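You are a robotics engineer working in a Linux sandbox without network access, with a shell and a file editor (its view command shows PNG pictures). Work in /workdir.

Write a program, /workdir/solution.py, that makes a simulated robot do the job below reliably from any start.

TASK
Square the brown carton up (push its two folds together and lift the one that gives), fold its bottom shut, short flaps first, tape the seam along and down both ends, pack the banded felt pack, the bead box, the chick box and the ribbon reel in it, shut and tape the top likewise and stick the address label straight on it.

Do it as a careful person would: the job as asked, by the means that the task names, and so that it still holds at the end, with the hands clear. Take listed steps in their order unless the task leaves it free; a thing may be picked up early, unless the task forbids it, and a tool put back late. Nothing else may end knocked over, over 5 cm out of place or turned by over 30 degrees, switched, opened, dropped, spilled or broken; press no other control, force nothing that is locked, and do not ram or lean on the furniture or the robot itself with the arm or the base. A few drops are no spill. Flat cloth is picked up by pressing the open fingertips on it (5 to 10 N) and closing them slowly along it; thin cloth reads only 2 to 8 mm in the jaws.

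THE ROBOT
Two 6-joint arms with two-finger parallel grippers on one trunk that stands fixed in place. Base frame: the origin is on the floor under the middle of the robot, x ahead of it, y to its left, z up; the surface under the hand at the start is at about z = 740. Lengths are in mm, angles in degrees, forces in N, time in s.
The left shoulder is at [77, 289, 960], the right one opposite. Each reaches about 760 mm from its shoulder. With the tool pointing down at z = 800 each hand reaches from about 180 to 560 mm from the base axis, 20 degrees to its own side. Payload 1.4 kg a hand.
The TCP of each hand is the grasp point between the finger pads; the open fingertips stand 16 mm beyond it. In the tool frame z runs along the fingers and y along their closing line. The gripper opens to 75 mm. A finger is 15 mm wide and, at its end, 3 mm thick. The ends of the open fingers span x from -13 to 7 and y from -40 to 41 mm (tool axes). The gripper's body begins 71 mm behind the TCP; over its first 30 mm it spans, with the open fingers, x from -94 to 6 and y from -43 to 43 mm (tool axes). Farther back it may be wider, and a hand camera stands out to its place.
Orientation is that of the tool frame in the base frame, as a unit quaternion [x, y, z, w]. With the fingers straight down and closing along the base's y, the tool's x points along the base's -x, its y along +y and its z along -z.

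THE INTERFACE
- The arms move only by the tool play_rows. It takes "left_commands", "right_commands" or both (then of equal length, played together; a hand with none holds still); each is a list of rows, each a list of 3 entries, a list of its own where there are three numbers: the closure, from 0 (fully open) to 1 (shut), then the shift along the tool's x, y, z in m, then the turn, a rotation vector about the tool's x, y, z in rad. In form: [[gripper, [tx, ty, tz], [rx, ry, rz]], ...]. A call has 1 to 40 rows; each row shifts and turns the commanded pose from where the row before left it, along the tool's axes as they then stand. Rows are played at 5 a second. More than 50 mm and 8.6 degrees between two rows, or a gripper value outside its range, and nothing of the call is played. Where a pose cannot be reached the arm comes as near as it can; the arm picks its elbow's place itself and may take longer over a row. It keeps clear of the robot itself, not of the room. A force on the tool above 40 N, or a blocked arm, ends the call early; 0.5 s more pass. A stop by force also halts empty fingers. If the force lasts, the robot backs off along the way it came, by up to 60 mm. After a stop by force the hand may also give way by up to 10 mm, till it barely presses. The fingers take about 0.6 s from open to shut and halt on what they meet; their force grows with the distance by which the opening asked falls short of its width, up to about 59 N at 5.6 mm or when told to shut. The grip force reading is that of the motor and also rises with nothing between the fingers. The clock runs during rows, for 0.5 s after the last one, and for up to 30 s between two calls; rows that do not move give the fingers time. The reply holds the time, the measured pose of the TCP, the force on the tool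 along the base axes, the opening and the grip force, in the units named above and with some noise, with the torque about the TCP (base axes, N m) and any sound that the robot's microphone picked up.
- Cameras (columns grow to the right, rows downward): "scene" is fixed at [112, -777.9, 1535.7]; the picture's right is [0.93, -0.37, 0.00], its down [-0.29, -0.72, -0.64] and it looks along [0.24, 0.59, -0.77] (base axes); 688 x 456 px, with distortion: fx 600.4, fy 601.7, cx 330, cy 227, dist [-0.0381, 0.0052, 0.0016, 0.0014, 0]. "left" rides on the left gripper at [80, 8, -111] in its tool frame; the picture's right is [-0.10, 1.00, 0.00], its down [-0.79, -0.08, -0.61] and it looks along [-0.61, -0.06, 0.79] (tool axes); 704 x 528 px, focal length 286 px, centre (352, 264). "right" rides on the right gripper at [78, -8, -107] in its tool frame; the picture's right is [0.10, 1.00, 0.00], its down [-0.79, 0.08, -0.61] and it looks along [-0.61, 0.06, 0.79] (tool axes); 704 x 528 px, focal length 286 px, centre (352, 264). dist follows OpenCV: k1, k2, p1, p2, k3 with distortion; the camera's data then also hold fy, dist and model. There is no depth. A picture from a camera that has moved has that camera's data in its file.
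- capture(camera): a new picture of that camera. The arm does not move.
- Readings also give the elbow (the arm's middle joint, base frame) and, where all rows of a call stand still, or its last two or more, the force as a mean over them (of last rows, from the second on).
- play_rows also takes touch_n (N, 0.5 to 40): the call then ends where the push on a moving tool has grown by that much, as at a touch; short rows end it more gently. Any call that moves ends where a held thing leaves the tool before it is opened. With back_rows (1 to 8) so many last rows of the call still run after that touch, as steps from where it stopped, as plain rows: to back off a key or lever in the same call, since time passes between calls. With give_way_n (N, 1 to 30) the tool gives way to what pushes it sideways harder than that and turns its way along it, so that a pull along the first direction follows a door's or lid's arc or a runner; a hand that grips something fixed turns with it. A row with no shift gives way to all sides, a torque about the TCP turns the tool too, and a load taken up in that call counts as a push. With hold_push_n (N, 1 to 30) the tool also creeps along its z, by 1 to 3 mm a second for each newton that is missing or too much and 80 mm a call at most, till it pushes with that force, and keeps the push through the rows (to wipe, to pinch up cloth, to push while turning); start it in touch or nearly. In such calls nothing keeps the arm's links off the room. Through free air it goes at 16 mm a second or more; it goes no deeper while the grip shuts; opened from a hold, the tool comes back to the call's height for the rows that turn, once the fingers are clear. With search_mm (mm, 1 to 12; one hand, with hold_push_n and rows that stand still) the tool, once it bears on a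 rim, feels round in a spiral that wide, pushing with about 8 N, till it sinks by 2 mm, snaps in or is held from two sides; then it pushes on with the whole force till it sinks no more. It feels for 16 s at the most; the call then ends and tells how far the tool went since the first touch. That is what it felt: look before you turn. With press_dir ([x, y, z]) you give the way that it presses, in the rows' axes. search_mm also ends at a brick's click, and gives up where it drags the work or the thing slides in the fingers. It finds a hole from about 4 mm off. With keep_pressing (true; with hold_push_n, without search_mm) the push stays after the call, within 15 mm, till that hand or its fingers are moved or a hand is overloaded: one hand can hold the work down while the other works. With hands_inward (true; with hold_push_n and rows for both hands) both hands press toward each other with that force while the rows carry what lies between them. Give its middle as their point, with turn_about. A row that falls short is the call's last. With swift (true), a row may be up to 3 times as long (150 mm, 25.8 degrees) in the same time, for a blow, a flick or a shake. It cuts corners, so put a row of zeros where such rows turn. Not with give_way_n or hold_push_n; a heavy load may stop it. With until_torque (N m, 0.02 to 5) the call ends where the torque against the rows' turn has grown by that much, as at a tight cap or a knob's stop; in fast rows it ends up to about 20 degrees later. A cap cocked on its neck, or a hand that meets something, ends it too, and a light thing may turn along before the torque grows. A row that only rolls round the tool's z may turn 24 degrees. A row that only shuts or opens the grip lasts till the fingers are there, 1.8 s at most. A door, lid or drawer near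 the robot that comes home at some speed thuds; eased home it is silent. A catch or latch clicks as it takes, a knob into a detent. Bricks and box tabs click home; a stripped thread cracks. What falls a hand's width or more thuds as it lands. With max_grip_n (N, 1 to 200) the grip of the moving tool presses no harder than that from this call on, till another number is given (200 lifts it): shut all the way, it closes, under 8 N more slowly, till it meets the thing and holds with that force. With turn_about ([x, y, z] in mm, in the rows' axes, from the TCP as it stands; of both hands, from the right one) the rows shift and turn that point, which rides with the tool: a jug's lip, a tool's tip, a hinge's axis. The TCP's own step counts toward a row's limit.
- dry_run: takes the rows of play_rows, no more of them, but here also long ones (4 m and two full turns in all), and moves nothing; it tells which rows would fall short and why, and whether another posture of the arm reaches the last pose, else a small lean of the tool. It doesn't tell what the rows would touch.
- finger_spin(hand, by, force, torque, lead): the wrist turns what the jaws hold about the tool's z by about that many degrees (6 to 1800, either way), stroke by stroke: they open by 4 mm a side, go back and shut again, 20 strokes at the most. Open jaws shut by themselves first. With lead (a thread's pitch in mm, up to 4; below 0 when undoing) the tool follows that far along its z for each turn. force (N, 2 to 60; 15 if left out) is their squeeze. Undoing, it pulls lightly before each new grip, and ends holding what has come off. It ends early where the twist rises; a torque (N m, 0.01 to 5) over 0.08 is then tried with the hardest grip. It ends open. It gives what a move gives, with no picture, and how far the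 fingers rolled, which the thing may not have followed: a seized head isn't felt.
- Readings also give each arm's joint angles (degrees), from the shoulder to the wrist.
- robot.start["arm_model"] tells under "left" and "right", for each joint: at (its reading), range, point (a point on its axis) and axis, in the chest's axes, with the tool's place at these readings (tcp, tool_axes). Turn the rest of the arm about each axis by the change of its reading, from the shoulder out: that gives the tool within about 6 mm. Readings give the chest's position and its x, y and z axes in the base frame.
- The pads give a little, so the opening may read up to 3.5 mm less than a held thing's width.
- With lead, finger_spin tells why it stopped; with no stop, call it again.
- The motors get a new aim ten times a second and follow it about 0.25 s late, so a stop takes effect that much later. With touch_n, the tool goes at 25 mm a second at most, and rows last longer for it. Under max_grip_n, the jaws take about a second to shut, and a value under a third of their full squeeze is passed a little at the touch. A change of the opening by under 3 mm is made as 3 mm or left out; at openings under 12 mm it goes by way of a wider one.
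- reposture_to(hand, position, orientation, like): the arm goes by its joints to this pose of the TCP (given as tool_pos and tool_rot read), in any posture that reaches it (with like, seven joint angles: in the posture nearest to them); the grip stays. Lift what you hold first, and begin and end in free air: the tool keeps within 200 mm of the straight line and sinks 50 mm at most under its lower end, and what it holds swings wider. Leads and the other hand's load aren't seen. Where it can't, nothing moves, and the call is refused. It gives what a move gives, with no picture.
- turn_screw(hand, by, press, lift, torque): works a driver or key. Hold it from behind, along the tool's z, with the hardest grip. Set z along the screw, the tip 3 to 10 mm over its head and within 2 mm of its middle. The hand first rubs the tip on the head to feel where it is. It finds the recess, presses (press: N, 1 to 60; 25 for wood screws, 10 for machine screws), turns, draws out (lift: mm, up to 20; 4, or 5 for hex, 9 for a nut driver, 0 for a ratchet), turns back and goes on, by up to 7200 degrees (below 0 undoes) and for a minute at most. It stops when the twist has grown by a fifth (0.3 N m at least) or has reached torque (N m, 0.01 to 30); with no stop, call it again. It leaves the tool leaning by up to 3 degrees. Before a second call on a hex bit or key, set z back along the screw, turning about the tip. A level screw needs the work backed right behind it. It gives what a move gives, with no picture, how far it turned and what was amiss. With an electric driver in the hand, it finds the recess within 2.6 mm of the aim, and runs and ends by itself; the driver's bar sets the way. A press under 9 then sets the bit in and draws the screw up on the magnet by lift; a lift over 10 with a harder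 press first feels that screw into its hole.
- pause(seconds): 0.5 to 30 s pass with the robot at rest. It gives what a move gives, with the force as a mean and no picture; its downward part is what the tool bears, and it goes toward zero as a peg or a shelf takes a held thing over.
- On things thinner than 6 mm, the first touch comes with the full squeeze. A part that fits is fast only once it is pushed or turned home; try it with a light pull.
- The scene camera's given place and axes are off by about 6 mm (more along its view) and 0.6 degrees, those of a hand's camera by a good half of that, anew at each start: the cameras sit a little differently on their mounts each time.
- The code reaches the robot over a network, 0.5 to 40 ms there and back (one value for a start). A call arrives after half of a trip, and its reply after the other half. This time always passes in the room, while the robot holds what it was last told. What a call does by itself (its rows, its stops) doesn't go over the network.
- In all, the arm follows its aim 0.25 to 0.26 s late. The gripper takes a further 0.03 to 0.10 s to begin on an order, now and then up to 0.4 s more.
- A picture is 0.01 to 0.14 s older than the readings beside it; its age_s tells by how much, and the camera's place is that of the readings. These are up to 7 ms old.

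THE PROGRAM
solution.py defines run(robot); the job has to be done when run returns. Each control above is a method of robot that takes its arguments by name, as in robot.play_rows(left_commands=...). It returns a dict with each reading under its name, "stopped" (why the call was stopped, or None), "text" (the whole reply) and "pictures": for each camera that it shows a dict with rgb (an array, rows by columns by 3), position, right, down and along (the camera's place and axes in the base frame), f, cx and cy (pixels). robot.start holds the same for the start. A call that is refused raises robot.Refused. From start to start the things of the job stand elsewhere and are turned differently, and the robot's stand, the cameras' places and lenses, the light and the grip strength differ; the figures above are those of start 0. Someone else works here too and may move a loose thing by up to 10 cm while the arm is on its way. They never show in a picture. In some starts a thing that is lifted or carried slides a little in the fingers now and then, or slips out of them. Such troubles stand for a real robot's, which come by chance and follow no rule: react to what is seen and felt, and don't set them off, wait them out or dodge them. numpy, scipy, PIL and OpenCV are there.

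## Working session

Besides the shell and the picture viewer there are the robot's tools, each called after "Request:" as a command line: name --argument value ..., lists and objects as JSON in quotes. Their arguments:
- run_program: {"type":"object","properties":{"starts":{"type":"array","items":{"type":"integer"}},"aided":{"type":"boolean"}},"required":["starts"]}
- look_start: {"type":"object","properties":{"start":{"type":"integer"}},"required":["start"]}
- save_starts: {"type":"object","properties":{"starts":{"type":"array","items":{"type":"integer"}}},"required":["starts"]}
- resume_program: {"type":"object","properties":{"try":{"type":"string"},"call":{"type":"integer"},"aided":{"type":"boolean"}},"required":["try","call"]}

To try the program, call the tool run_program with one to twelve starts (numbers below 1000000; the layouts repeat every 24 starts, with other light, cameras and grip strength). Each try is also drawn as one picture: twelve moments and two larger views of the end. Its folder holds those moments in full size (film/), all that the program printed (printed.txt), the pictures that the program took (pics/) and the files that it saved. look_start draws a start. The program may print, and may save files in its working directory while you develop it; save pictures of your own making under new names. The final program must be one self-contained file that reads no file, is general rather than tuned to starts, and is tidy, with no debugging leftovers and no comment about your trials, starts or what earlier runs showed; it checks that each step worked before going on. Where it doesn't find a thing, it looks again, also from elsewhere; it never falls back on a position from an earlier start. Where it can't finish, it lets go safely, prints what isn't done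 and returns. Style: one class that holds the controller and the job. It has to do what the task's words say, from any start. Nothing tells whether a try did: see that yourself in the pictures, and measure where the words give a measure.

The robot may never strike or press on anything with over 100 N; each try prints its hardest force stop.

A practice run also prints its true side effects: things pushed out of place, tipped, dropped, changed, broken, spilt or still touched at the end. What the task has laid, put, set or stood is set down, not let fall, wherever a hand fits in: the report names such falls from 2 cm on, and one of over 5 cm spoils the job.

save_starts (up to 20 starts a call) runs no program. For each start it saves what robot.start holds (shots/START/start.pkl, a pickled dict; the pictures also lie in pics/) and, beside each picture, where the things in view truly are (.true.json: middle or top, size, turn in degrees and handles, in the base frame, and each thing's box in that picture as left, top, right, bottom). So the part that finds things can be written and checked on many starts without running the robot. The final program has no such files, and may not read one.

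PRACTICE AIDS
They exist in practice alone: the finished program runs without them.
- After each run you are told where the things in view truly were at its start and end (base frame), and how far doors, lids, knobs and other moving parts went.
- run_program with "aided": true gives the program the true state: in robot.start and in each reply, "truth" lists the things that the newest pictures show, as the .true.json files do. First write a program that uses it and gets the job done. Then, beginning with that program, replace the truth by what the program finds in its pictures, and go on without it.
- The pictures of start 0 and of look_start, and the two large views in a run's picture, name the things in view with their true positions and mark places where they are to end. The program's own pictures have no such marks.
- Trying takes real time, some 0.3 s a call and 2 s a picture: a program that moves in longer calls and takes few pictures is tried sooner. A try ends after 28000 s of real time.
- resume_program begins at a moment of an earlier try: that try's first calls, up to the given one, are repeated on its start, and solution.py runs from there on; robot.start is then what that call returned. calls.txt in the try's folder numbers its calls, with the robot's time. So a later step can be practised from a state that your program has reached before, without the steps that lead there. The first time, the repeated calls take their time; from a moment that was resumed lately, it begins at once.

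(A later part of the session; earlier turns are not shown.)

```bash
cd /workdir; cat src/28_sight.py src/35_look.py
```

```text
# What the things look like: hue and saturation from and to, and the most brightness beside the table's.
COLOURS = {"carton": (22, 40, 0.27, 0.8, 2), "gun": (-10, 12, 0.42, 1, 2), "feeder": (200, 225, 0.09, 0.32, 0.62),
           "felt pack": (312, 348, 0.2, 0.6, 2), "bead box": (205, 222, 0.4, 1, 2), "chick box": (40, 60, 0.5, 1, 2),
           "ribbon reel": (115, 160, 0.3, 1, 2)}
FEEDER, LABEL, LABEL_PLACE = vec(59.5, 54.2, 35.6), vec(38, 57, 0.1), vec(0, -30, 75)
# The panels of the flat carton: middle, slope, half length and half width.
FLAT = ((0, 0, 1.9, 0, 112, 48), (0, 0, 1.9, 0, 106.5, 124.4), (-36, 0, 7.9, 2, 76, 45), (-35, 0, 7.9, 2, 71.3, 121.2),
        (151, 0, 10.6, 0, 111, 48), (150, 0, 10.6, 0, 106.7, 124.4), (186, 0, 4.4, 2, 76, 45), (185, 0, 4.4, 2, 71.3, 121.2))
OPEN_TIPS = np.array([(5.5, -39.1, 15), (5.5, 39.1, 15)], float)
TURNS = {"flat carton": range(-180, 0, 10), "gun": range(-180, 180, 8), "feeder": range(-130, -49, 10), "ribbon reel": (0,),
         **dict.fromkeys(("felt pack", "bead box", "chick box"), range(0, 180, 15))}
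FAIR_MATCH, GOOD_MATCH, SURE_MATCH = 0.5, 0.8, 0.93
SHIFTS = [70 * heading(deg) for deg in range(0, 360, 60)] + [25 * Z, -25 * Z]
GATES = (24, 16, 10, 6, 4, 2.5, 1.5, 1.5)
CAMERA, SIGHT = vec(80, 0, -111), unit(vec(-0.3, 0, 1))
MAP_STEP = 4.0
MAP = np.stack(np.meshgrid(np.arange(60, 760, MAP_STEP), np.arange(-740, 460, MAP_STEP), TABLE, indexing="ij"), -1)[:, :, 0]

# How far the errors of an arm (joints, base, camera's place, camera's turn) may lie from none, and from the calibrated ones.
UNKNOWN = vec(0.6, 0.6, 0.7, 3, 2, 2.5, 12, 4, 5, 4, 3, 5, 0.3, 0.3, 0.3)
SLACK = np.repeat([0.3, 2, 0.01, 0.01], [6, 3, 3, 3])

# Joint angles from which the hands look over the table, and which together show the errors of the joints.
SURVEY = {"left": ((22, 0, 108, 78, 87, 22), (1, 25, 78, 76, 78, 1), (14, 35, 72, 52, 90, 14), (29, 15, 125, 11, 40, 106),
                   (37, 49, 42, 75, 38, -12), (64, 52, 45, 68, 112, -41), (52, 32, 96, 6, 107, -71),
                   (22, 12, 121, 30, 37, -97), (58, -20, 156, -11, 102, -46)),
          "right": ((0, -4, 112, 79, 90, 0), (-32, 37, 64, 78, 82, -33), (-31, 19, 101, 67, 43, -85),
                    (7, -29, 165, -7, 106, -88), (66, 26, 109, 77, 138, -83), (31, 34, 64, 78, 83, 31),
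                    (64, -5, 123, 42, 126, 89), (-22, 34, 97, 63, 44, 80), (-17, -76, 139, 64, 86, -39))}


def placed(blocks, centre, axes):
    return [(centre + axes @ middle, axes @ own, half) for middle, own, half in blocks]


def disc(centre, radius, half_height):
    return [(centre, turn(Z, deg), vec(1.017 * radius * cos(15), 1.017 * radius * sin(15), half_height)) for deg in range(0, 180, 30)]


def panels(skew, upper, lower):
    """Blocks for the walls and flaps of a carton, about its middle; the flaps' angles come in the order of FLAPS."""
    across, blocks = heading(90 - skew), []
    for (axis, sign), up, down in zip(FLAPS.values(), upper, lower):
        out = sign * (np.cross(across, Z), Y)[axis]
        middle = sign * (HALF_LENGTH * X, HALF_WIDTH * across)[axis] + out * CARD / 2
        half, height = ((HALF_WIDTH, SHORT_CREASE), (HALF_LENGTH, HALF_HEIGHT))[axis]
        blocks.append((middle, frame(Z, out), vec(CARD / 2, half, height)))
        for end, deg in ((1, up), (-1, down)):
            way = end * cos(deg) * Z - sin(deg) * out
            blocks.append((middle + end * height * Z + way * FLAP / 2, frame(way, cos(deg) * out + end * sin(deg) * Z),
                           vec(CARD / 2, half - 3.3, FLAP / 2)))
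    return blocks


def looks(name):
    """Blocks for the coloured parts of a thing that keeps its shape, about the point on the table that tells its place."""
    if name == "gun":
        return disc(ROLL + (GUN_HEIGHT + 23.5) * Z, 36.8, 3) + [(vec(-227.3, 31, GUN_HEIGHT), np.eye(3), vec(65.3, 10, 15.6))]
    if name == "flat carton":
        return [(vec(*middle), turn(Y, -slope), vec(half_length, half_width, 1.9)) for *middle, slope, half_length, half_width in FLAT]
    if name == "felt pack":
        return [(vec(37.5 * side, 0, 24.2), np.eye(3), vec(17.5, 26.1, 2)) for side in (1, -1)]
    half = GOODS.get(name, FEEDER)
    return disc(half[2] * Z, half[0] - 2, half[2] + 0.6) if half[0] == half[1] else [(half[2] * Z, np.eye(3), half)]


def on_table(place):
    """The pose that belongs to x, y and a turn."""
    return vec(*place[:2], TABLE), turn(Z, place[2])


def table_corner(top):
    """The table's near left corner in a map of its top; walls look like it, so its edges are taken where the floor shows."""
    near = 100 - int(np.median(np.cumprod(top[100::-1, 110:200], 0).sum(0))) + 1
    left = 160 + int(np.median(np.cumprod(top[near + 8:near + 35, 160:], 1).sum(1))) - 1
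    return MAP[near, left, :2]


def rigid_model(name, place, spread=(30, 30, 20)):
    """What fit needs to know of a thing that keeps its shape."""
    blocks = looks(name)
    return dict(colour=name.replace("flat ", ""), shape=lambda p: placed(blocks, *on_table(p)), guess=vec(*place), spread=vec(*spread))


def footprint(block):
    """A level block drawn out up and down without end."""
    centre, axes, half = block
    return centre, axes, np.where(np.abs(axes[2]) > 0.9, 2000, half)


def spots(block):
    """Points spread over a level block."""
    centre, axes, half = block
    x, y = combinations(np.linspace(-1, 1, 7), np.linspace(-1, 1, 5))
    return centre + times(x * half[0], axes[:, 0]) + times(y * half[1], axes[:, 1])


def patch(place, first, last, half_width):
    """A piece of the table and all above it, from first to last along the heading of a place."""
    origin, axes = on_table(place)
    return origin + axes[:, 0] * (first + last) / 2, axes, vec((last - first) / 2, half_width, 2000)


def between(start, goal, share, pivot=HALF_WIDTH * X):
    """The place of a thing on its way to another, as it turns about a point of its own: the flat carton's middle."""
    first, last = (place[:2] + (turn(Z, place[2]) @ pivot)[:2] for place in (start, goal))
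    azimuth = start[2] + share * (goal[2] - start[2])
    return vec(*first + share * (last - first) - (turn(Z, azimuth) @ pivot)[:2], azimuth)


def bulk(name, place):
    """The blocks that the arms have to keep clear of, for a thing at a place."""
    origin, axes = on_table(place)
    if name == "gun":
        return gun_blocks(lying_gun(place))
    if name == "feeder":
        return {name: (origin + FEEDER[2] * Z, axes, FEEDER), "feeder label": (origin + axes @ LABEL_PLACE, axes, LABEL)}
    if name == "flat carton":
        return {"carton": (origin + axes @ vec(HALF_WIDTH, 0, 6), axes, vec(186, 124, 6))}
    return {name: (origin + GOODS[name][2] * Z, axes, GOODS[name])}


def carton_model(box, angles):
    """What fit needs to know of the opened carton; its angles are its skew and those of its upper and lower flaps."""
    centre, axes = box
    loose = np.r_[1 if min(angles[1:5]) > 85 or min(angles[5:]) > 85 else 10, np.where(angles[1:] > 85, 0.01, 5 + angles[1:] / 4)]
    return dict(colour="carton", guess=np.r_[centre[:2], 0, angles], spread=np.r_[25, 25, 12, loose],
                shape=lambda p: placed(panels(p[3], p[4:8], p[8:]), vec(*p[:2], centre[2]), turn(Z, p[2]) @ axes))


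def ray_gaps(origins, directions, blocks):
    """The angle (rad) by which each ray misses the blocks; it is negative for a ray that hits."""
    middle, axes, half = (np.array(part) for part in zip(*blocks))
    start = origins @ axes - middle[:, None] @ axes
    way, half = directions @ axes, half[:, None]
    one, two = [1, 2, 0], [2, 0, 1]
    beyond = np.abs(np.cross(start, way)) - half[..., one] * np.abs(way[..., two]) - half[..., two] * np.abs(way[..., one])
    return ((beyond / np.sqrt(1.0001 - way ** 2)).max(-1) / np.maximum(-(start * way).sum(-1), 80)).min(0)


class View:
    """A picture of a hand's camera, with the joint readings at which it was taken."""

    def __init__(self, hand, q, picture, white):
        self.hand, self.q, self.focal, self.middle = hand, q, picture["f"], vec(picture["cx"], picture["cy"]) - 0.5
        position, tool = forward(hand, q)[:2]
        self.mount = tool.T @ (picture["position"] - position), tool.T @ frame(picture["along"], picture["right"])
        self.edges = {}
        self.rgb = np.float32(picture["rgb"] / white)
        self.hue, self.saturation, self.value = cv2.split(cv2.cvtColor(cv2.GaussianBlur(self.rgb, (0, 0), 1.1), cv2.COLOR_RGB2HSV))

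    def camera(self, error):
        """The camera's true place and axes, given the errors of the joints, of the arm's base and of the mount."""
        position, tool = forward(self.hand, self.q + offsets(self.q, error))[:2]
        twist = Rotation.from_rotvec(error[12:], degrees=True).as_matrix()
        return position + error[6:9] + tool @ (self.mount[0] + error[9:12]), tool @ twist @ self.mount[1]

    def pixels(self, points, error):
        origin, axes = self.camera(error)
        local = (points - origin) @ axes
        return self.middle + self.focal * local[..., :2] / np.maximum(local[..., 2:], 1)

    def mask(self, colour):
        first, last, pale, strong, bright = COLOURS[colour]
        mask = ((self.hue - first) % 360 < last - first) & (pale < self.saturation) & (self.saturation < strong)
        return cv2.morphologyEx(np.uint8(mask & (0.07 < self.value) & (self.value < bright)), cv2.MORPH_OPEN, np.ones((3, 3)))

    def patches(self, colour):
        """The mask of a colour, with printed fields and other gaps filled in."""
        mask = self.mask(colour)
        for contour in cv2.findContours(cv2.morphologyEx(mask, cv2.MORPH_CLOSE, np.ones((5, 5))), cv2.RETR_EXTERNAL, cv2.CHAIN_APPROX_SIMPLE)[0]:
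            cv2.fillConvexPoly(mask, cv2.convexHull(contour), 1)
        return mask

    def hidden(self):
        """Where the picture shows the robot's dark parts."""
        return np.uint8((self.value < 0.52) & (self.saturation < 0.14))

    @staticmethod
    def sample(image, pixels):
        pixels = np.float32(pixels)
        return cv2.remap(np.float32(image), pixels[..., 0], pixels[..., 1], cv2.INTER_LINEAR, borderValue=(np.nan,) * 3)

    def rays(self, pixels):
        return unit(np.column_stack([(pixels - self.middle) / self.focal, np.ones(len(pixels))]))

    def outline(self, colour):
        if colour not in self.edges:
            self.edges[colour] = self.trace(colour)
        return self.edges[colour]

    def trace(self, colour):
        """Rays, in the camera's axes, to the edge of what has a colour where nothing dark lies beyond, and just outside it."""
        contours = [c[:, 0] for c in cv2.findContours(self.mask(colour), cv2.RETR_EXTERNAL, cv2.CHAIN_APPROX_NONE)[0] if len(c) > 24]
        if not contours:
            return np.zeros((2, 0, 3))
        points = np.vstack([c[::3] for c in contours])
        tangent = np.vstack([(np.roll(c, -3, 0) - np.roll(c, 3, 0))[::3] for c in contours]) + 1e-6
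        out = unit(tangent[:, ::-1] * vec(-1, 1))
        across = points[:, None] + out[:, None] * np.arange(-3, 4.1, 0.5)[:, None]
        colours = self.sample(self.rgb, across)
        step = colours[:, :2].mean(1) - colours[:, -2:].mean(1)
        inside = ((colours - colours[:, -2:].mean(1, keepdims=True)) * step[:, None]).sum(-1) / ((step ** 2).sum(-1)[:, None] + 1e-6)
        points = points + out * (np.clip(inside, 0, 1).sum(1, keepdims=True) / 2 - 2.85)
        good = (self.sample(self.value, across)[:, -1] > 0.5) & (np.linalg.norm(step, axis=1) > 0.15)
        return np.array([self.rays(points[good]), self.rays(points[good] + out[good])])


def fingertip_hint(views):
    """A function that tells how far the open fingertips, as one hand's views show them, lie from where its errors put them."""
    view, found = views[0], []
    position, tool = forward(view.hand, view.q + offsets(view.q, np.zeros(15)))[:2]
    image = np.percentile([other.value + other.saturation for other in views], 75, axis=0)
    for tip in OPEN_TIPS:
        end, shaft = view.pixels(position + np.array([tip, tip - vec(2, -np.sign(tip[1]), 10)]) @ tool.T, np.zeros(15))
        pixels = end + np.stack(np.meshgrid(*[np.arange(-24, 24, 0.25)] * 2), -1)
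        window = view.sample(image, pixels)
        parts = cv2.connectedComponents(np.uint8(window < np.percentile(window, (4, 70)).mean()))[1]
        finger = pixels[parts == np.bincount(parts[-1])[1:].argmax() + 1]
        reach = finger @ unit(end - shaft)
        found.append(finger[reach > reach.max() - 2].mean(0))

    def hint(errors):
        mount = np.r_[np.zeros(9), errors[view.hand][9:]]
        return (view.pixels(position + OPEN_TIPS @ tool.T, mount) - found).ravel() / 0.8

    return hint

    # ------------------------------------------------------------------ seeing

    def view(self, hand):
        """A new picture; the table in the camera's first one sets what counts as white."""
        picture = self.call("capture", camera=hand)["pictures"][hand]
        if hand not in self.white:
            view = View(hand, self.angles(hand), picture, 1)
            colours = view.sample(view.rgb, view.pixels(MAP[60:130, 60:250], self.error[hand])).reshape(-1, 3)
            colours = colours[np.ptp(colours, axis=1) < 0.22 * colours.max(1)]
            self.white[hand] = np.median(colours[colours.sum(1) > 0.7 * np.percentile(colours.sum(1), 80)], 0)
        return View(hand, self.angles(hand), picture, self.white[hand])

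    def from_above(self, views, masks, height):
        """A map of the share of the views in whose masks each spot at a height above the table lies."""
        votes, seen, points = 0, 0.02, MAP + height * Z
        for view, mask in zip(views, masks):
            pixels = view.pixels(points, self.error[view.hand])
            sight = view.camera(self.error[view.hand])[0] - points
            weight = unit(sight)[..., 2] ** 4 * np.nan_to_num(view.sample(mask | (1 - view.hidden()), pixels))
            votes, seen = votes + weight * np.nan_to_num(view.sample(mask, pixels)), seen + weight
        return np.float32(votes / seen)

    def search(self, views, name):
        """Places and turns at which a thing's colour shows from above, the best first."""
        model, scores = rigid_model(name, (0, 0, 0)), []
        top = max(centre[2] + np.abs(axes[2]) @ half for centre, axes, half in model["shape"](model["guess"]))
        share = self.from_above(views, [view.patches(model["colour"]) for view in views], top - TABLE - 3)
        grid = np.stack(np.meshgrid(*[np.arange(-80, 81) * MAP_STEP] * 2, 0, indexing="ij"), -1)[:, :, 0]
        for deg in TURNS[name]:
            gaps = block_gaps(grid, [footprint(block) for block in model["shape"]((0, 0, deg))])
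            inside, ring = gaps < 2, (gaps > 8) & (gaps < 30)
            scores.append(cv2.filter2D(share, -1, inside / inside.sum() - 0.7 * ring / ring.sum(), borderType=cv2.BORDER_CONSTANT))
        scores = np.array(scores)
        for _ in range(3):
            way, *cell = np.unravel_index(scores.argmax(), scores.shape)
< truncated 14 characters >eld vec(*MAP[tuple(cell)][:2], TURNS[name][way])
            scores[:, np.linalg.norm(MAP - MAP[tuple(cell)], axis=-1) < 70] = -1

    def fit(self, views, models, slack, gates=GATES, hints=()):
        """Fit things to the outlines in some views, and with them the errors of the arms that took the views.

        A model holds a colour, a function that gives blocks, a guess of its arguments and how far they may be off.
        Gates tell, in falling order, by how many pixels an outline may miss. A hint gives residuals of an arm's errors.
        Tells for each thing its arguments and how many points of outline agree with it.
        """
        hands = {view.hand for view in views}
        state = {**{name: model["guess"] for name, model in models.items()}, **{hand: self.error[hand] for hand in hands}}
        guess, spread = {**state, **self.calibration}, {**{name: model["spread"] for name, model in models.items()}, **dict.fromkeys(hands, slack)}
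        edges = {name: [view.outline(model["colour"]) for view in views] for name, model in models.items()}
        owner = {name: np.repeat(np.arange(len(views)), [edge.shape[1] for edge in edges[name]]) for name in models}
        edges = {name: np.concatenate(edges[name], 1) for name in models}

        def misses(state, chosen, side=0):
            origins, axes = (np.array(part) for part in zip(*[view.camera(state[view.hand]) for view in views]))
            return [views[0].focal * ray_gaps(origins[owner[name][some]], apply(axes[owner[name][some]], edges[name][side, some]),
                                              models[name]["shape"](state[name])) for name, some in chosen.items()]

        def residuals(state):
            return np.concatenate([weights * np.concatenate(misses(state, chosen))] + [hint(state) for hint in hints]
                                  + [(state[key] - guess[key]) / spread[key] for key in state])

        every = {name: np.arange(len(owner[name])) for name in models}
        for gate in gates:
            chosen, weights = {}, []
            for name, miss, outer in zip(models, misses(state, every), misses(state, every, 1)):
                some = np.flatnonzero((np.abs(miss) < 2.5 * gate) & (outer - miss > 0.5))
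                chosen[name] = some = some[::1 + len(some) // 500]
                trust = 1 / (1 + (miss[some] / gate) ** 2) ** 2
                total = np.bincount(owner[name][some], trust, len(views))[owner[name][some]]
                weights.append(np.sqrt(trust * np.minimum(8 / total, 0.5)) / max(0.7, gate / 6))
            weights, free = np.concatenate(weights), [(key, step) for key in state for step in np.diag(spread[key]) if step.max() > 0.02]
            now = residuals(state)
            slopes = np.array([residuals({**state, key: state[key] + step / 100}) - now for key, step in free]).T * 100
            for (key, step), amount in zip(free, np.linalg.lstsq(slopes, -now, rcond=None)[0]):
                state[key] = state[key] + amount * step
        self.error = {**self.error, **{hand: state[hand] for hand in hands}}
        return {name: (state[name], np.sum((np.abs(miss) < 1.5) & (outer - miss > 0.5)))
                for name, miss, outer in zip(models, misses(state, every), misses(state, every, 1))}

    def match(self, views, colour, blocks):
        """How well blocks agree with the views, up to 1: their colour fills them and ends at their outline."""
        pixels = np.stack(np.meshgrid(np.arange(3, 704, 5), np.arange(3, 528, 5)), -1).reshape(-1, 2)
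        counts = np.zeros((2, 2))
        for view in views:
            origin, axes = view.camera(self.error[view.hand])
            gaps = view.focal * ray_gaps(origin[None], view.rays(pixels) @ axes.T, blocks)
            filled, plain, hidden = (image[pixels[:, 1], pixels[:, 0]] for image in (view.patches(colour), view.mask(colour), view.hidden()))
            shown = (hidden == 0) | (plain == 1)
            for row, (zone, right) in enumerate((((-12 < gaps) & (gaps < -2), filled), ((2 < gaps) & (gaps < 12), 1 - plain))):
                counts[row] += right[zone & shown].sum(), (zone & shown).sum()
        return (counts[:, 0] / (counts[:, 1] + 3)).sum() - 1

    def best_fit(self, views, model, shifts, slack=0 * SLACK):
        """Fit a thing from several guesses; tells how well the best fit matches, and its arguments."""
        fits = []
        for shift in shifts:
            guess = model["guess"] + np.pad(shift, (0, len(model["guess"]) - 3))
            self.error = {**self.error, **{view.hand: self.calibration[view.hand] for view in views}}
            arguments, count = self.fit(views, {"thing": {**model, "guess": guess}}, slack + 0.001)["thing"]
            fits.append((count, arguments, self.error))
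        _, arguments, self.error = max(fits, key=lambda fit: fit[0])
        return self.match(views, model["colour"], model["shape"](arguments)), arguments

    def find(self, views, name):
        """Search the whole table for a thing; tells how well it matches, and its place."""
        turns = (0, 45, 90, 135) if name.endswith("box") else (0,)
        fits = []
        for place in self.search(views, name):
            fits.append(self.best_fit(views, rigid_model(name, place), [deg * Z for deg in turns]))
            if fits[-1][0] > FAIR_MATCH:
                break
        return max(fits, key=lambda fit: fit[0])

    def right_way_round(self, views, place):
        """The flat carton's outline is the same after half a turn, but the slots between its flaps lie off its middle."""
        other = vec(*place[:2] + 2 * HALF_WIDTH * heading(place[2])[:2], place[2] + 180)
        across, along = combinations((-100, -85, -70, 70, 85, 100), range(34, 47, 2))
        slots = np.column_stack([along, across, 10 + 0 * along]).reshape(6, -1, 3)

        def darkness(place):
            origin, axes = on_table(place)
            values = np.vstack([view.sample(view.value, view.pixels(origin + slots @ axes.T, self.error[view.hand])) for view in views])
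            return np.nanmedian(values.min(1) / values.max(1))

        return min((place, other), key=darkness)

    def note(self, name, place):
        self.places[name] = place
        self.blocks.update(bulk(name, place))

    def expect(self, box, upper, lower, skew=0.0):
        """Note the opened carton's pose, the angles of its flaps and its skew."""
        self.box, self.bends = box, np.r_[skew, upper, lower]
        self.forget("carton")
        self.blocks.update({f"carton {number}": block for number, block in enumerate(placed(panels(skew, upper, lower), *box))})

    def model(self, name):
        return carton_model(self.box, self.bends) if name == "carton" else rigid_model(name, self.places[name])

    def adopt(self, name, arguments):
        if name == "carton":
            centre, axes = self.box
            self.expect((vec(*arguments[:2], centre[2]), turn(Z, arguments[2]) @ axes), arguments[4:8], arguments[8:], arguments[3])
        else:
            self.note(name, arguments)
        if "carton" in name:
            self.last_seen = self.box, self.bends

    def recall(self, box, bends):
        """Take the carton to be as it was at some time, flat or opened, and tell by which name it goes then."""
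        if box:
            self.expect(box, bends[1:5], bends[5:], bends[0])
            return "carton"
        self.box = self.bends = None
        self.forget("carton")
        self.note("flat carton", self.places["flat carton"])
        return "flat carton"

    def corners(self, name):
        """Points that move with a thing."""
        model = self.model(name)
        return np.array([centre for centre, _, _ in model["shape"](model["guess"])[:4]])

    def overview(self, target, hands=SIDE, slant=1.0):
        """Views of a spot from afar, one from each hand that is free and can get there."""
        sight, tasks = ATTITUDES @ SIGHT, {}
        for hand in hands:
            if not self.held[hand]:
                wish = unit(slant * (0.5 * X - 0.8 * SIDE[hand] * Y) - 1.4 * Z)
                place = target - 340 * sight
                dislike = 40 * (1 - sight @ wish) + ((self.solve(hand, place, ATTITUDES, CAMERA) - PARKED) ** 2).sum(1) / 2500
                task = dict(knots=[dict(place=place, axes=ATTITUDES, dislike=dislike, blocks=self.surroundings())],
                            point=CAMERA, opening=STROKE)
                way = self.plan(hand, **task)
                tasks.update({hand: task} if way and way["cost"] < 16 else {})
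        if not tasks:
            raise NoWay("the hands find no way to look")
        ways = self.plan_both("look", tasks) if len(tasks) == 2 else {
            hand: self.plan_one(hand, "look", **task) for hand, task in tasks.items()}
        self.arrive(ways)
        return [self.view(hand) for hand in ways]

    def glance(self, name, hands):
        """Look at a thing from where the hands are; tells whether it shows near its place."""
        views, model = [self.view(hand) for hand in hands], self.model(name)
        score, arguments = self.best_fit(views, {**model, "spread": np.minimum(model["spread"], 3)}, [0 * Z], SLACK)
        if score < GOOD_MATCH:
            score, arguments = self.best_fit(views, model, [0 * Z], SLACK)
        if name == "carton":
            self.error = dict(self.calibration)
            return score > FAIR_MATCH and np.linalg.norm((arguments - model["guess"])[:3] * vec(1, 1, 1.5)) < 7
        if score > FAIR_MATCH:
            self.note(name, arguments)
        return score > FAIR_MATCH

    def stays(self, name, hand, q):
        """Whether a thing shows between the open jaws as it should at these joint angles, now that they are about to shut."""
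        model, error, (planned, tool) = self.model(name), self.error, self.pose(hand, q)
        score, place = self.best_fit([self.view(hand)], {**model, "spread": vec(8, 8, 3)}, [0 * Z], SLACK)
        (origin, axes), (old_origin, old_axes) = on_table(place), on_table(model["guess"])
        miss = tool.T @ (self.pose(hand)[0] - origin - axes @ old_axes.T @ (planned - old_origin))
        self.error = error
        return score > FAIR_MATCH - 0.1 and np.linalg.norm(miss[:2] / vec(14, 9)) < 1

    def find_opened(self, views, model):
        """Search for the opened carton round its place, and where the most of its colour shows."""
        share = cv2.blur(self.from_above(views, [view.patches("carton") for view in views], HALF_HEIGHT), (41, 41))
        shift = (MAP[np.unravel_index(share.argmax(), share.shape)] - self.box[0]) * (1 - Z)
        return self.best_fit(views, model, SHIFTS + [shift + deg * Z for deg in (0, -30, 30)])

    def spot(self, views, name):
        """Look for a thing in some views, near its place first; tells how well it matches, and its model's arguments."""
        model = self.model(name)
        score, arguments = self.best_fit(views, model, [0 * Z])
        if score < GOOD_MATCH + 0.1 * (name == "carton"):
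            other = self.find_opened(views, model) if name == "carton" else self.find(views, name)
            score, arguments = other if other[0] > score + 0.03 else (score, arguments)
        return score, self.right_way_round(views, arguments) if name == "flat carton" and score > GOOD_MATCH else arguments

    def locate(self, name):
        """Look for a thing from afar, at last from all round, and tell the views that show it.

        The carton may be as it is expected to be, or still as it was last seen.
        """
        target, states = self.corners(name).mean(0), [(self.box, self.bends)]
        if "carton" in name and self.last_seen[1] is not self.bends:
            states.append(self.last_seen)
        for look in (lambda: self.overview(target), lambda: self.overview(target, slant=0.3), self.tour):
            with suppress(Trouble):
                views, found = look(), []
                for state in states:
                    if not found or found[0][0] < SURE_MATCH:
                        found.append((*self.spot(views, self.recall(*state) if "carton" in name else name), state))
                score, arguments, state = max(found, key=lambda fit: fit[0])
                good = score > (FAIR_MATCH if name in GOODS else GOOD_MATCH - 0.1 * ("carton" not in name))
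                if "carton" in name:
                    name = self.recall(*(state if good else states[0]))
                if good:
                    self.adopt(name, arguments)
                    return views
        raise Trouble(f"the {name} can't be found as it should be")

    def on_top(self, views):
        """Maps, one for each view, of how strong the colour of the carton's top is, in steps of 2 mm from its middle."""
        centre, axes = self.box
        grid = np.stack(np.meshgrid(np.arange(-104, 105, 2), np.arange(-74, 75, 2), HALF_HEIGHT + CARD / 2, indexing="ij"), -1)[:, :, 0]
        return np.array([view.sample(view.saturation, view.pixels(centre + grid @ axes.T, self.error[view.hand])) for view in views])

    def tour(self, scatter=0.0):
        """Views of the whole table from both hands."""
        views = []
        for hand in ("right", "left"):
            self.park(OTHER[hand])
            for q in SURVEY[hand] + scatter * self.random.normal(size=np.shape(SURVEY[hand])):
                if margin(q) > 1 and self.clearance(hand, q, self.surroundings()) > 5:
                    with suppress(Trouble):
                        self.travel({hand: q}, {hand: self.opening[hand] if self.held[hand] else STROKE})
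                        views.append(self.view(hand))
        return views

    def survey(self, views):
        """Find all things, and with them the errors of both arms."""
        hints = [fingertip_hint([view for view in views if view.hand == hand]) for hand in SIDE]
        name = "flat carton"
        place = self.fit(views, {name: rigid_model(name, next(self.search(views, name)))}, UNKNOWN, GATES, hints)[name][0]
        self.calibration = self.error
        models = {name: rigid_model(name, self.right_way_round(views, place))}
        models.update({name: rigid_model(name, self.find(views, name)[1]) for name in TURNS if name not in models})
        self.calibration = dict.fromkeys(SIDE, np.zeros(15))
        for name, (place, _) in self.fit(views, models, UNKNOWN, GATES[2:], hints).items():
            self.note(name, place)
        self.calibration = self.error
        bare = self.from_above(views, [np.uint8((view.saturation < 0.12) & (view.value > 0.55)) for view in views], 0) > 0.6
        covered = block_gaps(MAP, [footprint(block) for name, place in self.places.items() for block in bulk(name, place).values()]) < 0
        self.corner = table_corner(cv2.morphologyEx(np.uint8(bare | covered), cv2.MORPH_CLOSE, np.ones((15, 15))))
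        return {name: self.match(views, model["colour"], model["shape"](self.places[name])) for name, model in models.items()}
```

```bash
cd /workdir; ls runs/126_start76/*.pkl | head -20 | tr '\n' ' '; cat > /tmp/a.py <<'E'
import sys; sys.path.insert(0,'/workdir')
from per import *
d='/workdir/runs/126_start76'
st=load_state(126,38,76); g=Dev(None,None,at=1); g.__dict__.update(st); print(g.white)
I=[]
for f in sorted(glob.glob(d+'/v0*.pkl'))[:18]:
    D=pickle.load(open(f,'rb')); v=View(D['hand'],D['q'],D['pic'],g.white[D['hand']])
    p=v.pixels(A(640,80,777),g.error[D['hand']])
    if 40<p[0]<660 and 40<p[1]<480:
        im=np.ascontiguousarray(D['pic']['rgb'][...,::-1]); m=v.mask('feeder')
        pts=v.pixels(np.array([[655,65,812],[690,60,812],[670,30,812]]),g.error[D['hand']]).astype(int)
        print(f[-8:],D['hand'],[(int(v.hue[y,x]),round(float(v.saturation[y,x]),2),round(float(v.value[y,x]),2)) for x,y in pts if 0<=x<704 and 0<=y<528],m.sum())
        im2=im.copy(); im2[m>0]=(0,255,0); I+= [im,im2]
sheet(I[:8],4,scale=.6)
E
python3 /tmp/a.py
```

```text
runs/126_start76/v003.pkl runs/126_start76/v005.pkl runs/126_start76/v007.pkl runs/126_start76/v009.pkl runs/126_start76/v011.pkl runs/126_start76/v013.pkl runs/126_start76/v015.pkl runs/126_start76/v017.pkl runs/126_start76/v019.pkl runs/126_start76/v022.pkl runs/126_start76/v024.pkl runs/126_start76/v026.pkl runs/126_start76/v028.pkl runs/126_start76/v030.pkl runs/126_start76/v032.pkl runs/126_start76/v034.pkl runs/126_start76/v036.pkl runs/126_start76/v038.pkl runs/126_start76/v046.pkl runs/126_start76/v048.pkl {'right': array([179.60547, 166.58594, 149.5498 ], dtype=float32), 'left': array([127.09766, 119.81348, 108.84082], dtype=float32)}
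v003.pkl right [(325, 0.03, 1.19), (290, 0.03, 1.22), (353, 0.03, 1.12)] 98348
v005.pkl right [(266, 0.18, 1.32), (188, 0.03, 1.36), (204, 0.08, 1.45)] 50461
v007.pkl right [(232, 0.08, 0.51), (207, 0.06, 1.47), (200, 0.08, 1.53)] 25961
v009.pkl right [(318, 0.03, 0.13), (19, 0.15, 0.21), (30, 0.12, 0.38)] 40593
v013.pkl right [(188, 0.05, 1.48), (173, 0.02, 1.43), (272, 0.28, 1.06)] 53890
v015.pkl right [(332, 0.02, 1.15), (345, 0.02, 1.2), (1, 0.03, 1.2)] 61620
v019.pkl right [(176, 0.04, 1.47), (197, 0.04, 1.34), (359, 0.02, 1.37)] 37926
v022.pkl left [(224, 0.07, 0.38), (227, 0.06, 0.37), (215, 0.06, 0.27)] 39699
v024.pkl left [(24, 0.14, 0.65), (19, 0.14, 0.66), (20, 0.14, 0.63)] 87
v026.pkl left [(20, 0.14, 0.63), (17, 0.16, 0.64), (24, 0.14, 0.56)] 413
```

View /workdir/v/o.png

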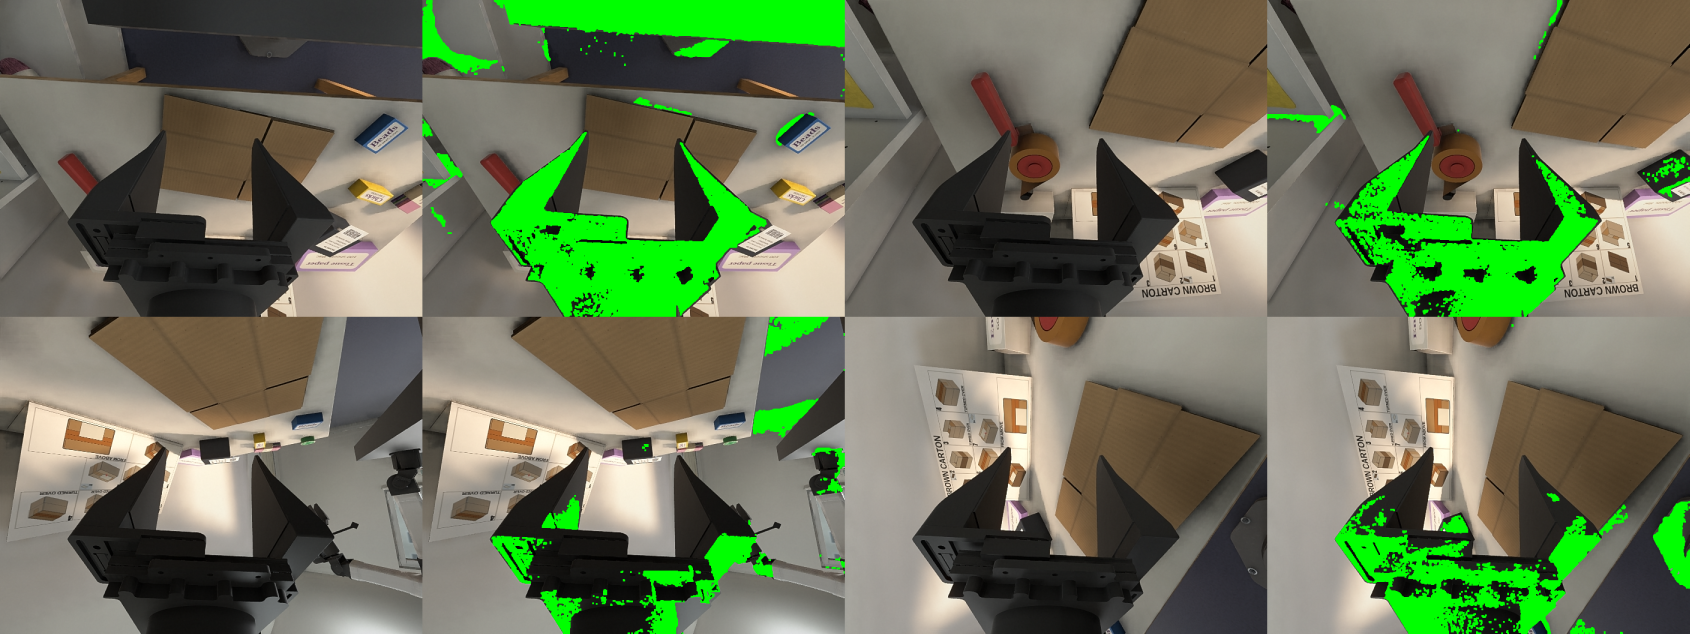

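```bash
cd /workdir; cat src/85_label.py; grep -n -A60 '== step 19' runs/126_start80/log.txt | cut -c1-200 | head -60; cat tl.py; cat per.py
```

```text
    # ------------------------------------------------------------------ the label

    def label_goal(self):
        """The label's middle on the carton and its axes; the end by which it is held lies to the left."""
        centre, axes = self.box
        return centre + axes @ LABEL_SPOT, axes @ turn(Z, -90)

    def lay_knots(self, grips, pitch):
        """Knots at which the drooping label's free end comes down on its place and the rest follows."""
        length, blocks = 2 * LABEL[1] - PINCH, self.surroundings("carton") + [whole_carton(self.box, (2, 2))]
        steps = [(1, 45), (1, 6), (0.75, 0), (0.5, 0), (0.25, 0), (0, 0)]
        slopes = [7 + share * (pitch + DROOP - 7) for share, _ in steps]
        places = [times(LABEL[1] - length * cos(slope), Y) + times(length * sin(slope) + height, Z) for slope, (_, height) in zip(slopes, steps)]
        places += [places[-1] + step for step in (vec(0, -25, 6), vec(0, -60, 45))]
        return [{**label_knot(self.label_goal(), grips, pitch, place, blocks), "dislike": (pitch - 28) / 5} for place in places]

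    def take_label(self):
        """The left hand pinches the end of the label that stands out of the feeder, and draws it off."""
        swivel, side, pitch, later = combinations(range(-40, 41, 10), (1, -1), (20, 25, 30, 35), (30, 38))
        grips, depth = turn(Z, swivel) @ frame(Y, times(side, X)), PINCH + 3 * min(self.attempt, 3)

        def planner():
            origin, axes = on_table(self.places["feeder"])
            knots = [label_knot((origin + axes @ LABEL_PLACE, axes), grips, pitch, (depth - LABEL[1]) * Y + times(height + 12 * sin(pitch), Z)
                                + apply(turn(X, -pitch), -back * Y), self.surroundings("feeder label"))
                     for back, height in ((70, 10), (25, 0), (0, 0), (30, 12), (85, 55))]
            knots[0]["dislike"] = np.abs(swivel) / 10 + (pitch - 20) / 2 + 30 * (pitch > 30)
            return {"left": self.plan("left", knots + self.lay_knots(grips, later), TIP, 0, PARKED, rigid=True, touching=True)}

        ways = self.approach("feeder", lambda: {hand: way and {**way, "opening": 34} for hand, way in planner().items()})
        self.follow(ways, [1])
        self.settle("left", ways["left"]["q"][2])
        self.jaws("left", 0)
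        self.hold("left", "label", grips[ways["left"]["index"]][None], LABEL_BALLS)
        self.follow(ways, [3, 4])

    def plan_dabs(self, spots, opening, beside):
        """A way on which the right hand's two fingertips press the label on at these spots along it, one by one."""
        (centre, axes), blocks = self.label_goal(), self.surroundings("carton") + [whole_carton(self.box, (2, 2))]
        lean, side = combinations(range(-30, 31, 5), (1, -1))
        tool = axes @ turn(X, lean) @ frame(-Z, times(side, Y))
        steps = [(spots[0], 45, 0)] + [(along, *step) for along in spots for step in ((7, 0), (0, 6), (7, 0))] + [(spots[-1], 45, 0)]
        knots = [dict(place=centre + along * axes[:, 1] + times(height + 7.5 * np.abs(sin(lean)), Z), axes=tool, force=-force * Z,
                      blocks=blocks, dislike=np.abs(lean) / 100) for along, height, force in steps]
        return self.plan("right", knots, TIP, opening, beside, rigid=True, touching=True)

    def dab(self, spots, opening, lift=True):
        way = self.plan_dabs(spots, opening, self.angles("left"))
        if way is None:
            raise NoWay("the right hand finds no way to press the label on")
        self.arrive({"right": way})
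        self.follow({"right": way}, range(1, len(way["q"]) - (0 if lift else 2)))
        return way

    def stick_label(self):
        """Lay the label on the carton; the right hand holds it down while the left one lets go, and presses it all over."""
        (_, grip), pitch = self.held["left"], vec(30, 38)
        ways = self.approach("carton", lambda: {"left": self.plan(
            "left", self.lay_knots(grip, pitch), TIP, 0, PARKED, rigid=True, touching=True)})
        self.settle("left", ways["left"]["q"][1])
        self.follow(ways, range(2, 6), mm=5)
        self.lose("left")
        way = self.dab((50, 38, 26, 14), 22, lift=False)
        self.let_go("left", 14)
        self.follow(ways, [6, 7], mm=5)
        self.follow({"right": way}, [-2, -1])
        self.park("left")
        self.dab((2, -10, -22, -34, -44, -52), 22)
        self.dab(np.linspace(-51, 51, 9), 58)

    def see_label(self):
        """The label's middle and turn on the carton's top, or None if it doesn't show there."""
        white = np.nanmax(np.nan_to_num(self.on_top(self.locate("carton")), nan=0.19), 0) < 0.2
        contours = cv2.findContours(np.uint8(white), cv2.RETR_EXTERNAL, cv2.CHAIN_APPROX_NONE)[0]
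        contour = max(contours, key=cv2.contourArea, default=None)
        if contour is None or cv2.contourArea(contour) < LABEL[0] * LABEL[1] / 2:
            return None
        (across, along), _, angle = cv2.minAreaRect(contour)
        return vec(2 * along - 104, 2 * across - 74, (angle + 45) % 90 - 45)

    def label(self):
        if self.held["left"] or not self.attempt or self.see_label() is None:
            if not self.held["left"]:
                self.take_label()
            self.stick_label()
        else:
            self.dab(np.linspace(51, -51, 9), 40)
        place = self.see_label()
        if place is None:
            raise Trouble("the label doesn't show on the carton")
        if abs(place[2]) > 8:
            print(f"The label sits {abs(place[2]):.0f} degrees askew.")
142:589 1026.7 == step 19 put the tape gun back cpu 1
143-592 1031.9    fit feeder 1 x1 0.94 [585 134 -114] d [0 -0 1]
144-600 1044.7    fit carton 1 x1 0.97 [438 -100 1 0 90 90 90 90 90 90 90 90] d [0 -0 1]
145-618 1102.1    fit carton 2 x1 0.96 [439 -100 0 -1 90 90 90 90 90 90 90 90] d [1 0 0]
146-618 1102.1 BOX [443 -108 790] az140  bbf:90 btf:90 ftf:90 lbf:90 ltf:90 rtf:90 rw:90
147-618 1102.1 label seen None
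148-618 1102.1 label true [-65 265 25] yaw -75 [814.0, 816.0] True
149-Trouble while trying to stick the label on: the label doesn't show on the carton.
150-626 1106.8    fit carton 2 x1 0.95 [438 -101 -0 -1 90 90 90 90 90 90 90 90] d [-1 -1 -0]
151-626 1106.8 BOX [443 -108 790] az140  bbf:90 btf:90 fbf:90 ftf:90 ltf:90 rtf:90 rw:90
152-629 1107.9    fit carton 2 x1 0.96 [438 -100 0 -1 90 90 90 90 90 90 90 90] d [-0 1 0]
153-629 1107.9 BOX [443 -108 790] az140  bbf:90 btf:90 fbf:90 ftf:90 ltf:90 rtf:90 rw:90
154-629 1107.9 label seen None
155-629 1107.9 label true [-65 265 25] yaw -75 [814.0, 816.0] True
156-632 1113.2    fit feeder 1 x1 0.92 [585 135 -114] d [0 1 0]
157-640 1125.8    fit carton 1 x1 0.96 [438 -100 1 -1 90 90 90 90 90 90 90 90] d [0 -0 1]
158-658 1183.0    fit carton 2 x1 0.96 [438 -101 0 -1 90 90 90 90 90 90 90 90] d [0 -1 0]
159-658 1183.0 BOX [443 -108 790] az140  bbf:90 btf:90 ftf:90 lbf:90 ltf:90 rtf:90 rw:90
160-658 1183.0 label seen None
161-658 1183.0 label true [-64 265 25] yaw -75 [814.0, 816.0] True
162-Trouble while trying to stick the label on: the label doesn't show on the carton.
163-666 1187.7    fit carton 2 x1 0.95 [439 -100 0 -1 90 90 90 90 90 90 90 90] d [1 1 0]
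164-666 1187.7 BOX [443 -108 790] az140  bbf:90 btf:90 fbf:90 ftf:90 ltf:90 rtf:90 rw:90
165-669 1188.7    fit carton 2 x1 0.95 [440 -99 0 -1 90 90 90 90 90 90 90 90] d [1 1 0]
166-669 1188.7 BOX [443 -108 790] az140  bbf:90 btf:90 ftf:90 lbf:90 ltf:90 rtf:90 rw:90
167-669 1188.7 label seen None
168-669 1188.7 label true [-64 265 25] yaw -75 [814.0, 816.0] True
169-672 1194.3    fit feeder 1 x1 0.90 [585 135 -114] d [0 0 0]
170-680 1206.8    fit carton 1 x1 0.99 [440 -99 0 -1 90 90 90 90 90 90 90 90] d [-0 -0 0]
171-698 1264.5    fit carton 2 x1 0.97 [439 -100 -0 -1 90 90 90 90 90 90 90 90] d [-1 -1 -0]
172-698 1264.5 BOX [443 -108 790] az140  bbf:90 btf:90 ftf:90 lbf:90 ltf:90 rtf:90 rw:90
173-698 1264.5 label seen None
174-698 1264.5 label true [-64 264 25] yaw -74 [814.0, 816.0] True
175-Trouble while trying to stick the label on: the label doesn't show on the carton.
176-706 1269.4    fit carton 2 x1 0.95 [439 -101 -0 -1 90 90 90 90 90 90 90 90] d [-0 -0 -0]
177-706 1269.4 BOX [443 -108 790] az140  bbf:90 btf:90 ftf:90 lbf:90 ltf:90 rtf:90 rw:90
178-709 1270.5    fit carton 2 x1 0.95 [438 -100 -1 -1 90 90 90 90 90 90 90 90] d [-1 0 -1]
179-709 1270.5 BOX [443 -108 790] az140  bbf:90 btf:90 ftf:90 lbf:90 ltf:90 rtf:90 rw:90
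180-709 1270.5 label seen None
181-709 1270.5 label true [-64 264 25] yaw -74 [814.0, 816.0] True
182-712 1276.3    fit feeder 1 x1 0.93 [586 135 -114] d [1 -0 0]
183-  !! 716 stopped in row 2 (left hand): the force on the tool passed its limit at 41 N (the readings are from after the stop); the commanded pose is now the measured one {}
184-722 1290.5    fit carton 1 x1 0.98 [438 -101 1 -1 90 90 90 90 90 90 90 90] d [-0 -0 1]
185-740 1347.6    fit carton 2 x1 0.95 [439 -101 -0 -1 90 90 90 90 90 90 90 90] d [1 -0 -0]
186-740 1347.6 BOX [443 -108 790] az140  bbf:90 btf:90 ftf:90 lbf:90 ltf:90 rtf:90 rw:90
187-740 1347.6 label seen None
188-740 1347.6 label true [-63 265 25] yaw -75 [815.0, 816.0] True
189-Trouble while trying to stick the label on: the label doesn't show on the carton.
190-748 1352.3    fit carton 2 x1 0.95 [438 -101 1 -1 90 90 90 90 90 90 90 90] d [-1 0 1]
191-748 1352.3 BOX [443 -108 790] az140  bbf:90 btf:90 fbf:90 ftf:90 ltf:90 rtf:90 rw:90
192-751 1353.3    fit carton 2 x1 0.95 [437 -100 0 -2 90 90 90 90 90 90 90 90] d [-1 1 0]
193-751 1353.3 BOX [443 -108 790] az140  bbf:90 btf:90 fbf:90 ftf:90 ltf:90 rtf:90 rw:90
194-751 1353.3 label seen None
195-751 1353.3 label true [-63 265 25] yaw -75 [815.0, 816.0] True
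196-754 1358.7    fit feeder 1 x1 0.96 [586 135 -114] d [0 -0 -0]
197-762 1371.8    fit carton 1 x1 0.97 [438 -101 0 -1 90 90 90 90 90 90 90 90] d [1 -1 0]
198-780 1428.8    fit carton 2 x1 0.92 [437 -101 0 -1 90 90 90 90 90 90 90 90] d [0 -1 0]
199-780 1428.8 BOX [443 -108 790] az140  bbf:90 btf:90 fbf:90 ftf:90 ltf:90 rtf:90 rw:90
200-780 1428.8 label seen [-31.0 -34.0 0.0]
201-780 1428.8 label true [-10 -33 50] yaw -91 [840.0, 841.0] True
"tl.py RUN START a b : left tip in the true label's frame"
import sys; sys.path.insert(0,'/workdir')
from x3 import *
r,k,a,b=map(int,sys.argv[1:5])
for c in range(a,b+1):
    try: st=load_state(r,c,k)
    except Exception as e: continue
    g=Dev(None,None,at=1); g.__dict__.update(st); rd=g.reading
    o,B=on_table(g.places['feeder']); o=o+B@LABEL_PLACE; p,R=g.pose('left',None,TIP); t=g.T.get('address label')
    print(c,'%.0f'%rd['t'],f1(B.T@(p-o)),'z',f2(B.T@R[:,2]),'y',f2(B.T@R[:,1]),'F',f1(B.T@g.push('left',TIP)),'w%.1f g%.0f'%(rd['left_grip_width'],rd['left_grip_force']),f1(g.error['left'][:9]-g.calibration['left'][:9]) if c==a else '',t['centre'],t['yaw'],rd.get('heard') or '')
"offline perception helpers"
from x3 import *
import re as _re
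NAMES={'flat carton':'brown carton','gun':'red tape gun','feeder':'address label','felt pack':'banded felt pack','bead box':'bead box','chick box':'chick box','ribbon reel':'ribbon reel'}
def load(d,pat='[lr][0-9].pkl'):
    g=Dev(None,None,at=1); V=[]; T={}
    for f in sorted(glob.glob(d+'/'+pat)):
        D=pickle.load(open(f,'rb')); h={'l':'left','r':'right'}[os.path.basename(f)[0]]
        g.call=lambda *a,**k:dict(pictures={h:D['pic']}); g.angles=lambda hh:D['q'][hh]
        V.append(g.view(h)); T.update({t['name']:t for t in D['truth'] or []})
    del g.call,g.angles
    P={}
    for n,m in NAMES.items():
        if m in T:
            t=T[m]; p=A(*t['centre'][:2],t['yaw']); R=turn(Z,t['yaw'])[:2,:2]
            if n=='gun': p[:2]+=R@A(141.5,-49.5)
            if n=='feeder': p[:2]+=R@A(0,30)
            P[n]=p
    if 'flat carton' not in P:
        a,b=A(*T['brown carton front bottom flap']['pivot']),A(*T['brown carton front top flap']['pivot']); P['flat carton']=A(*((a+b)/2)[:2],arctan(*(b-a)[1::-1])-90)
    return g,V,P
def draw(g,v,models,res,scale=1):
    im=np.uint8(np.clip(v.rgb*150,0,255))[...,::-1].copy()
    if scale!=1: im=cv2.resize(im,None,fx=scale,fy=scale,interpolation=cv2.INTER_CUBIC)
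    o,ax=v.camera(g.error[v.hand])
    for n,m in models.items():
        B=m['shape'](res[n][0]); e=v.outline(m['colour'])
        for c,R,h in B:
            S=np.array(np.meshgrid(*[(-1,1)]*3)).reshape(3,-1).T; Pw=c+(S*h)@R.T
            if ((Pw-o)@ax[:,2]).min()<20: continue
            u=(v.pixels(Pw,g.error[v.hand])+.5)*scale-.5
            cv2.polylines(im,[cv2.convexHull(np.int32(u*16))],True,(255,255,0),1,cv2.LINE_AA,4)
        if e.shape[1]:
            miss=286*ray_gaps(np.tile(o,(e.shape[1],1)),e[0]@ax.T,B); u=(v.middle+v.focal*e[0,:,:2]/e[0,:,2:]+.5)*scale-.5
            for p,mm in zip(u,miss): cv2.circle(im,tuple(int(round(x)) for x in p),1,(0,200,0) if abs(mm)<1.5 else (0,0,255) if mm>0 else (255,0,255),-1)
    return im
def sheet(ims,cols,name='o',scale=1):
    ims=ims+[ims[0]*0]*(-len(ims)%cols); im=np.vstack([np.hstack(ims[i:i+cols]) for i in range(0,len(ims),cols)])
    cv2.imwrite('/workdir/v/%s.png'%name,cv2.resize(im,None,fx=scale,fy=scale,interpolation=cv2.INTER_AREA))
```

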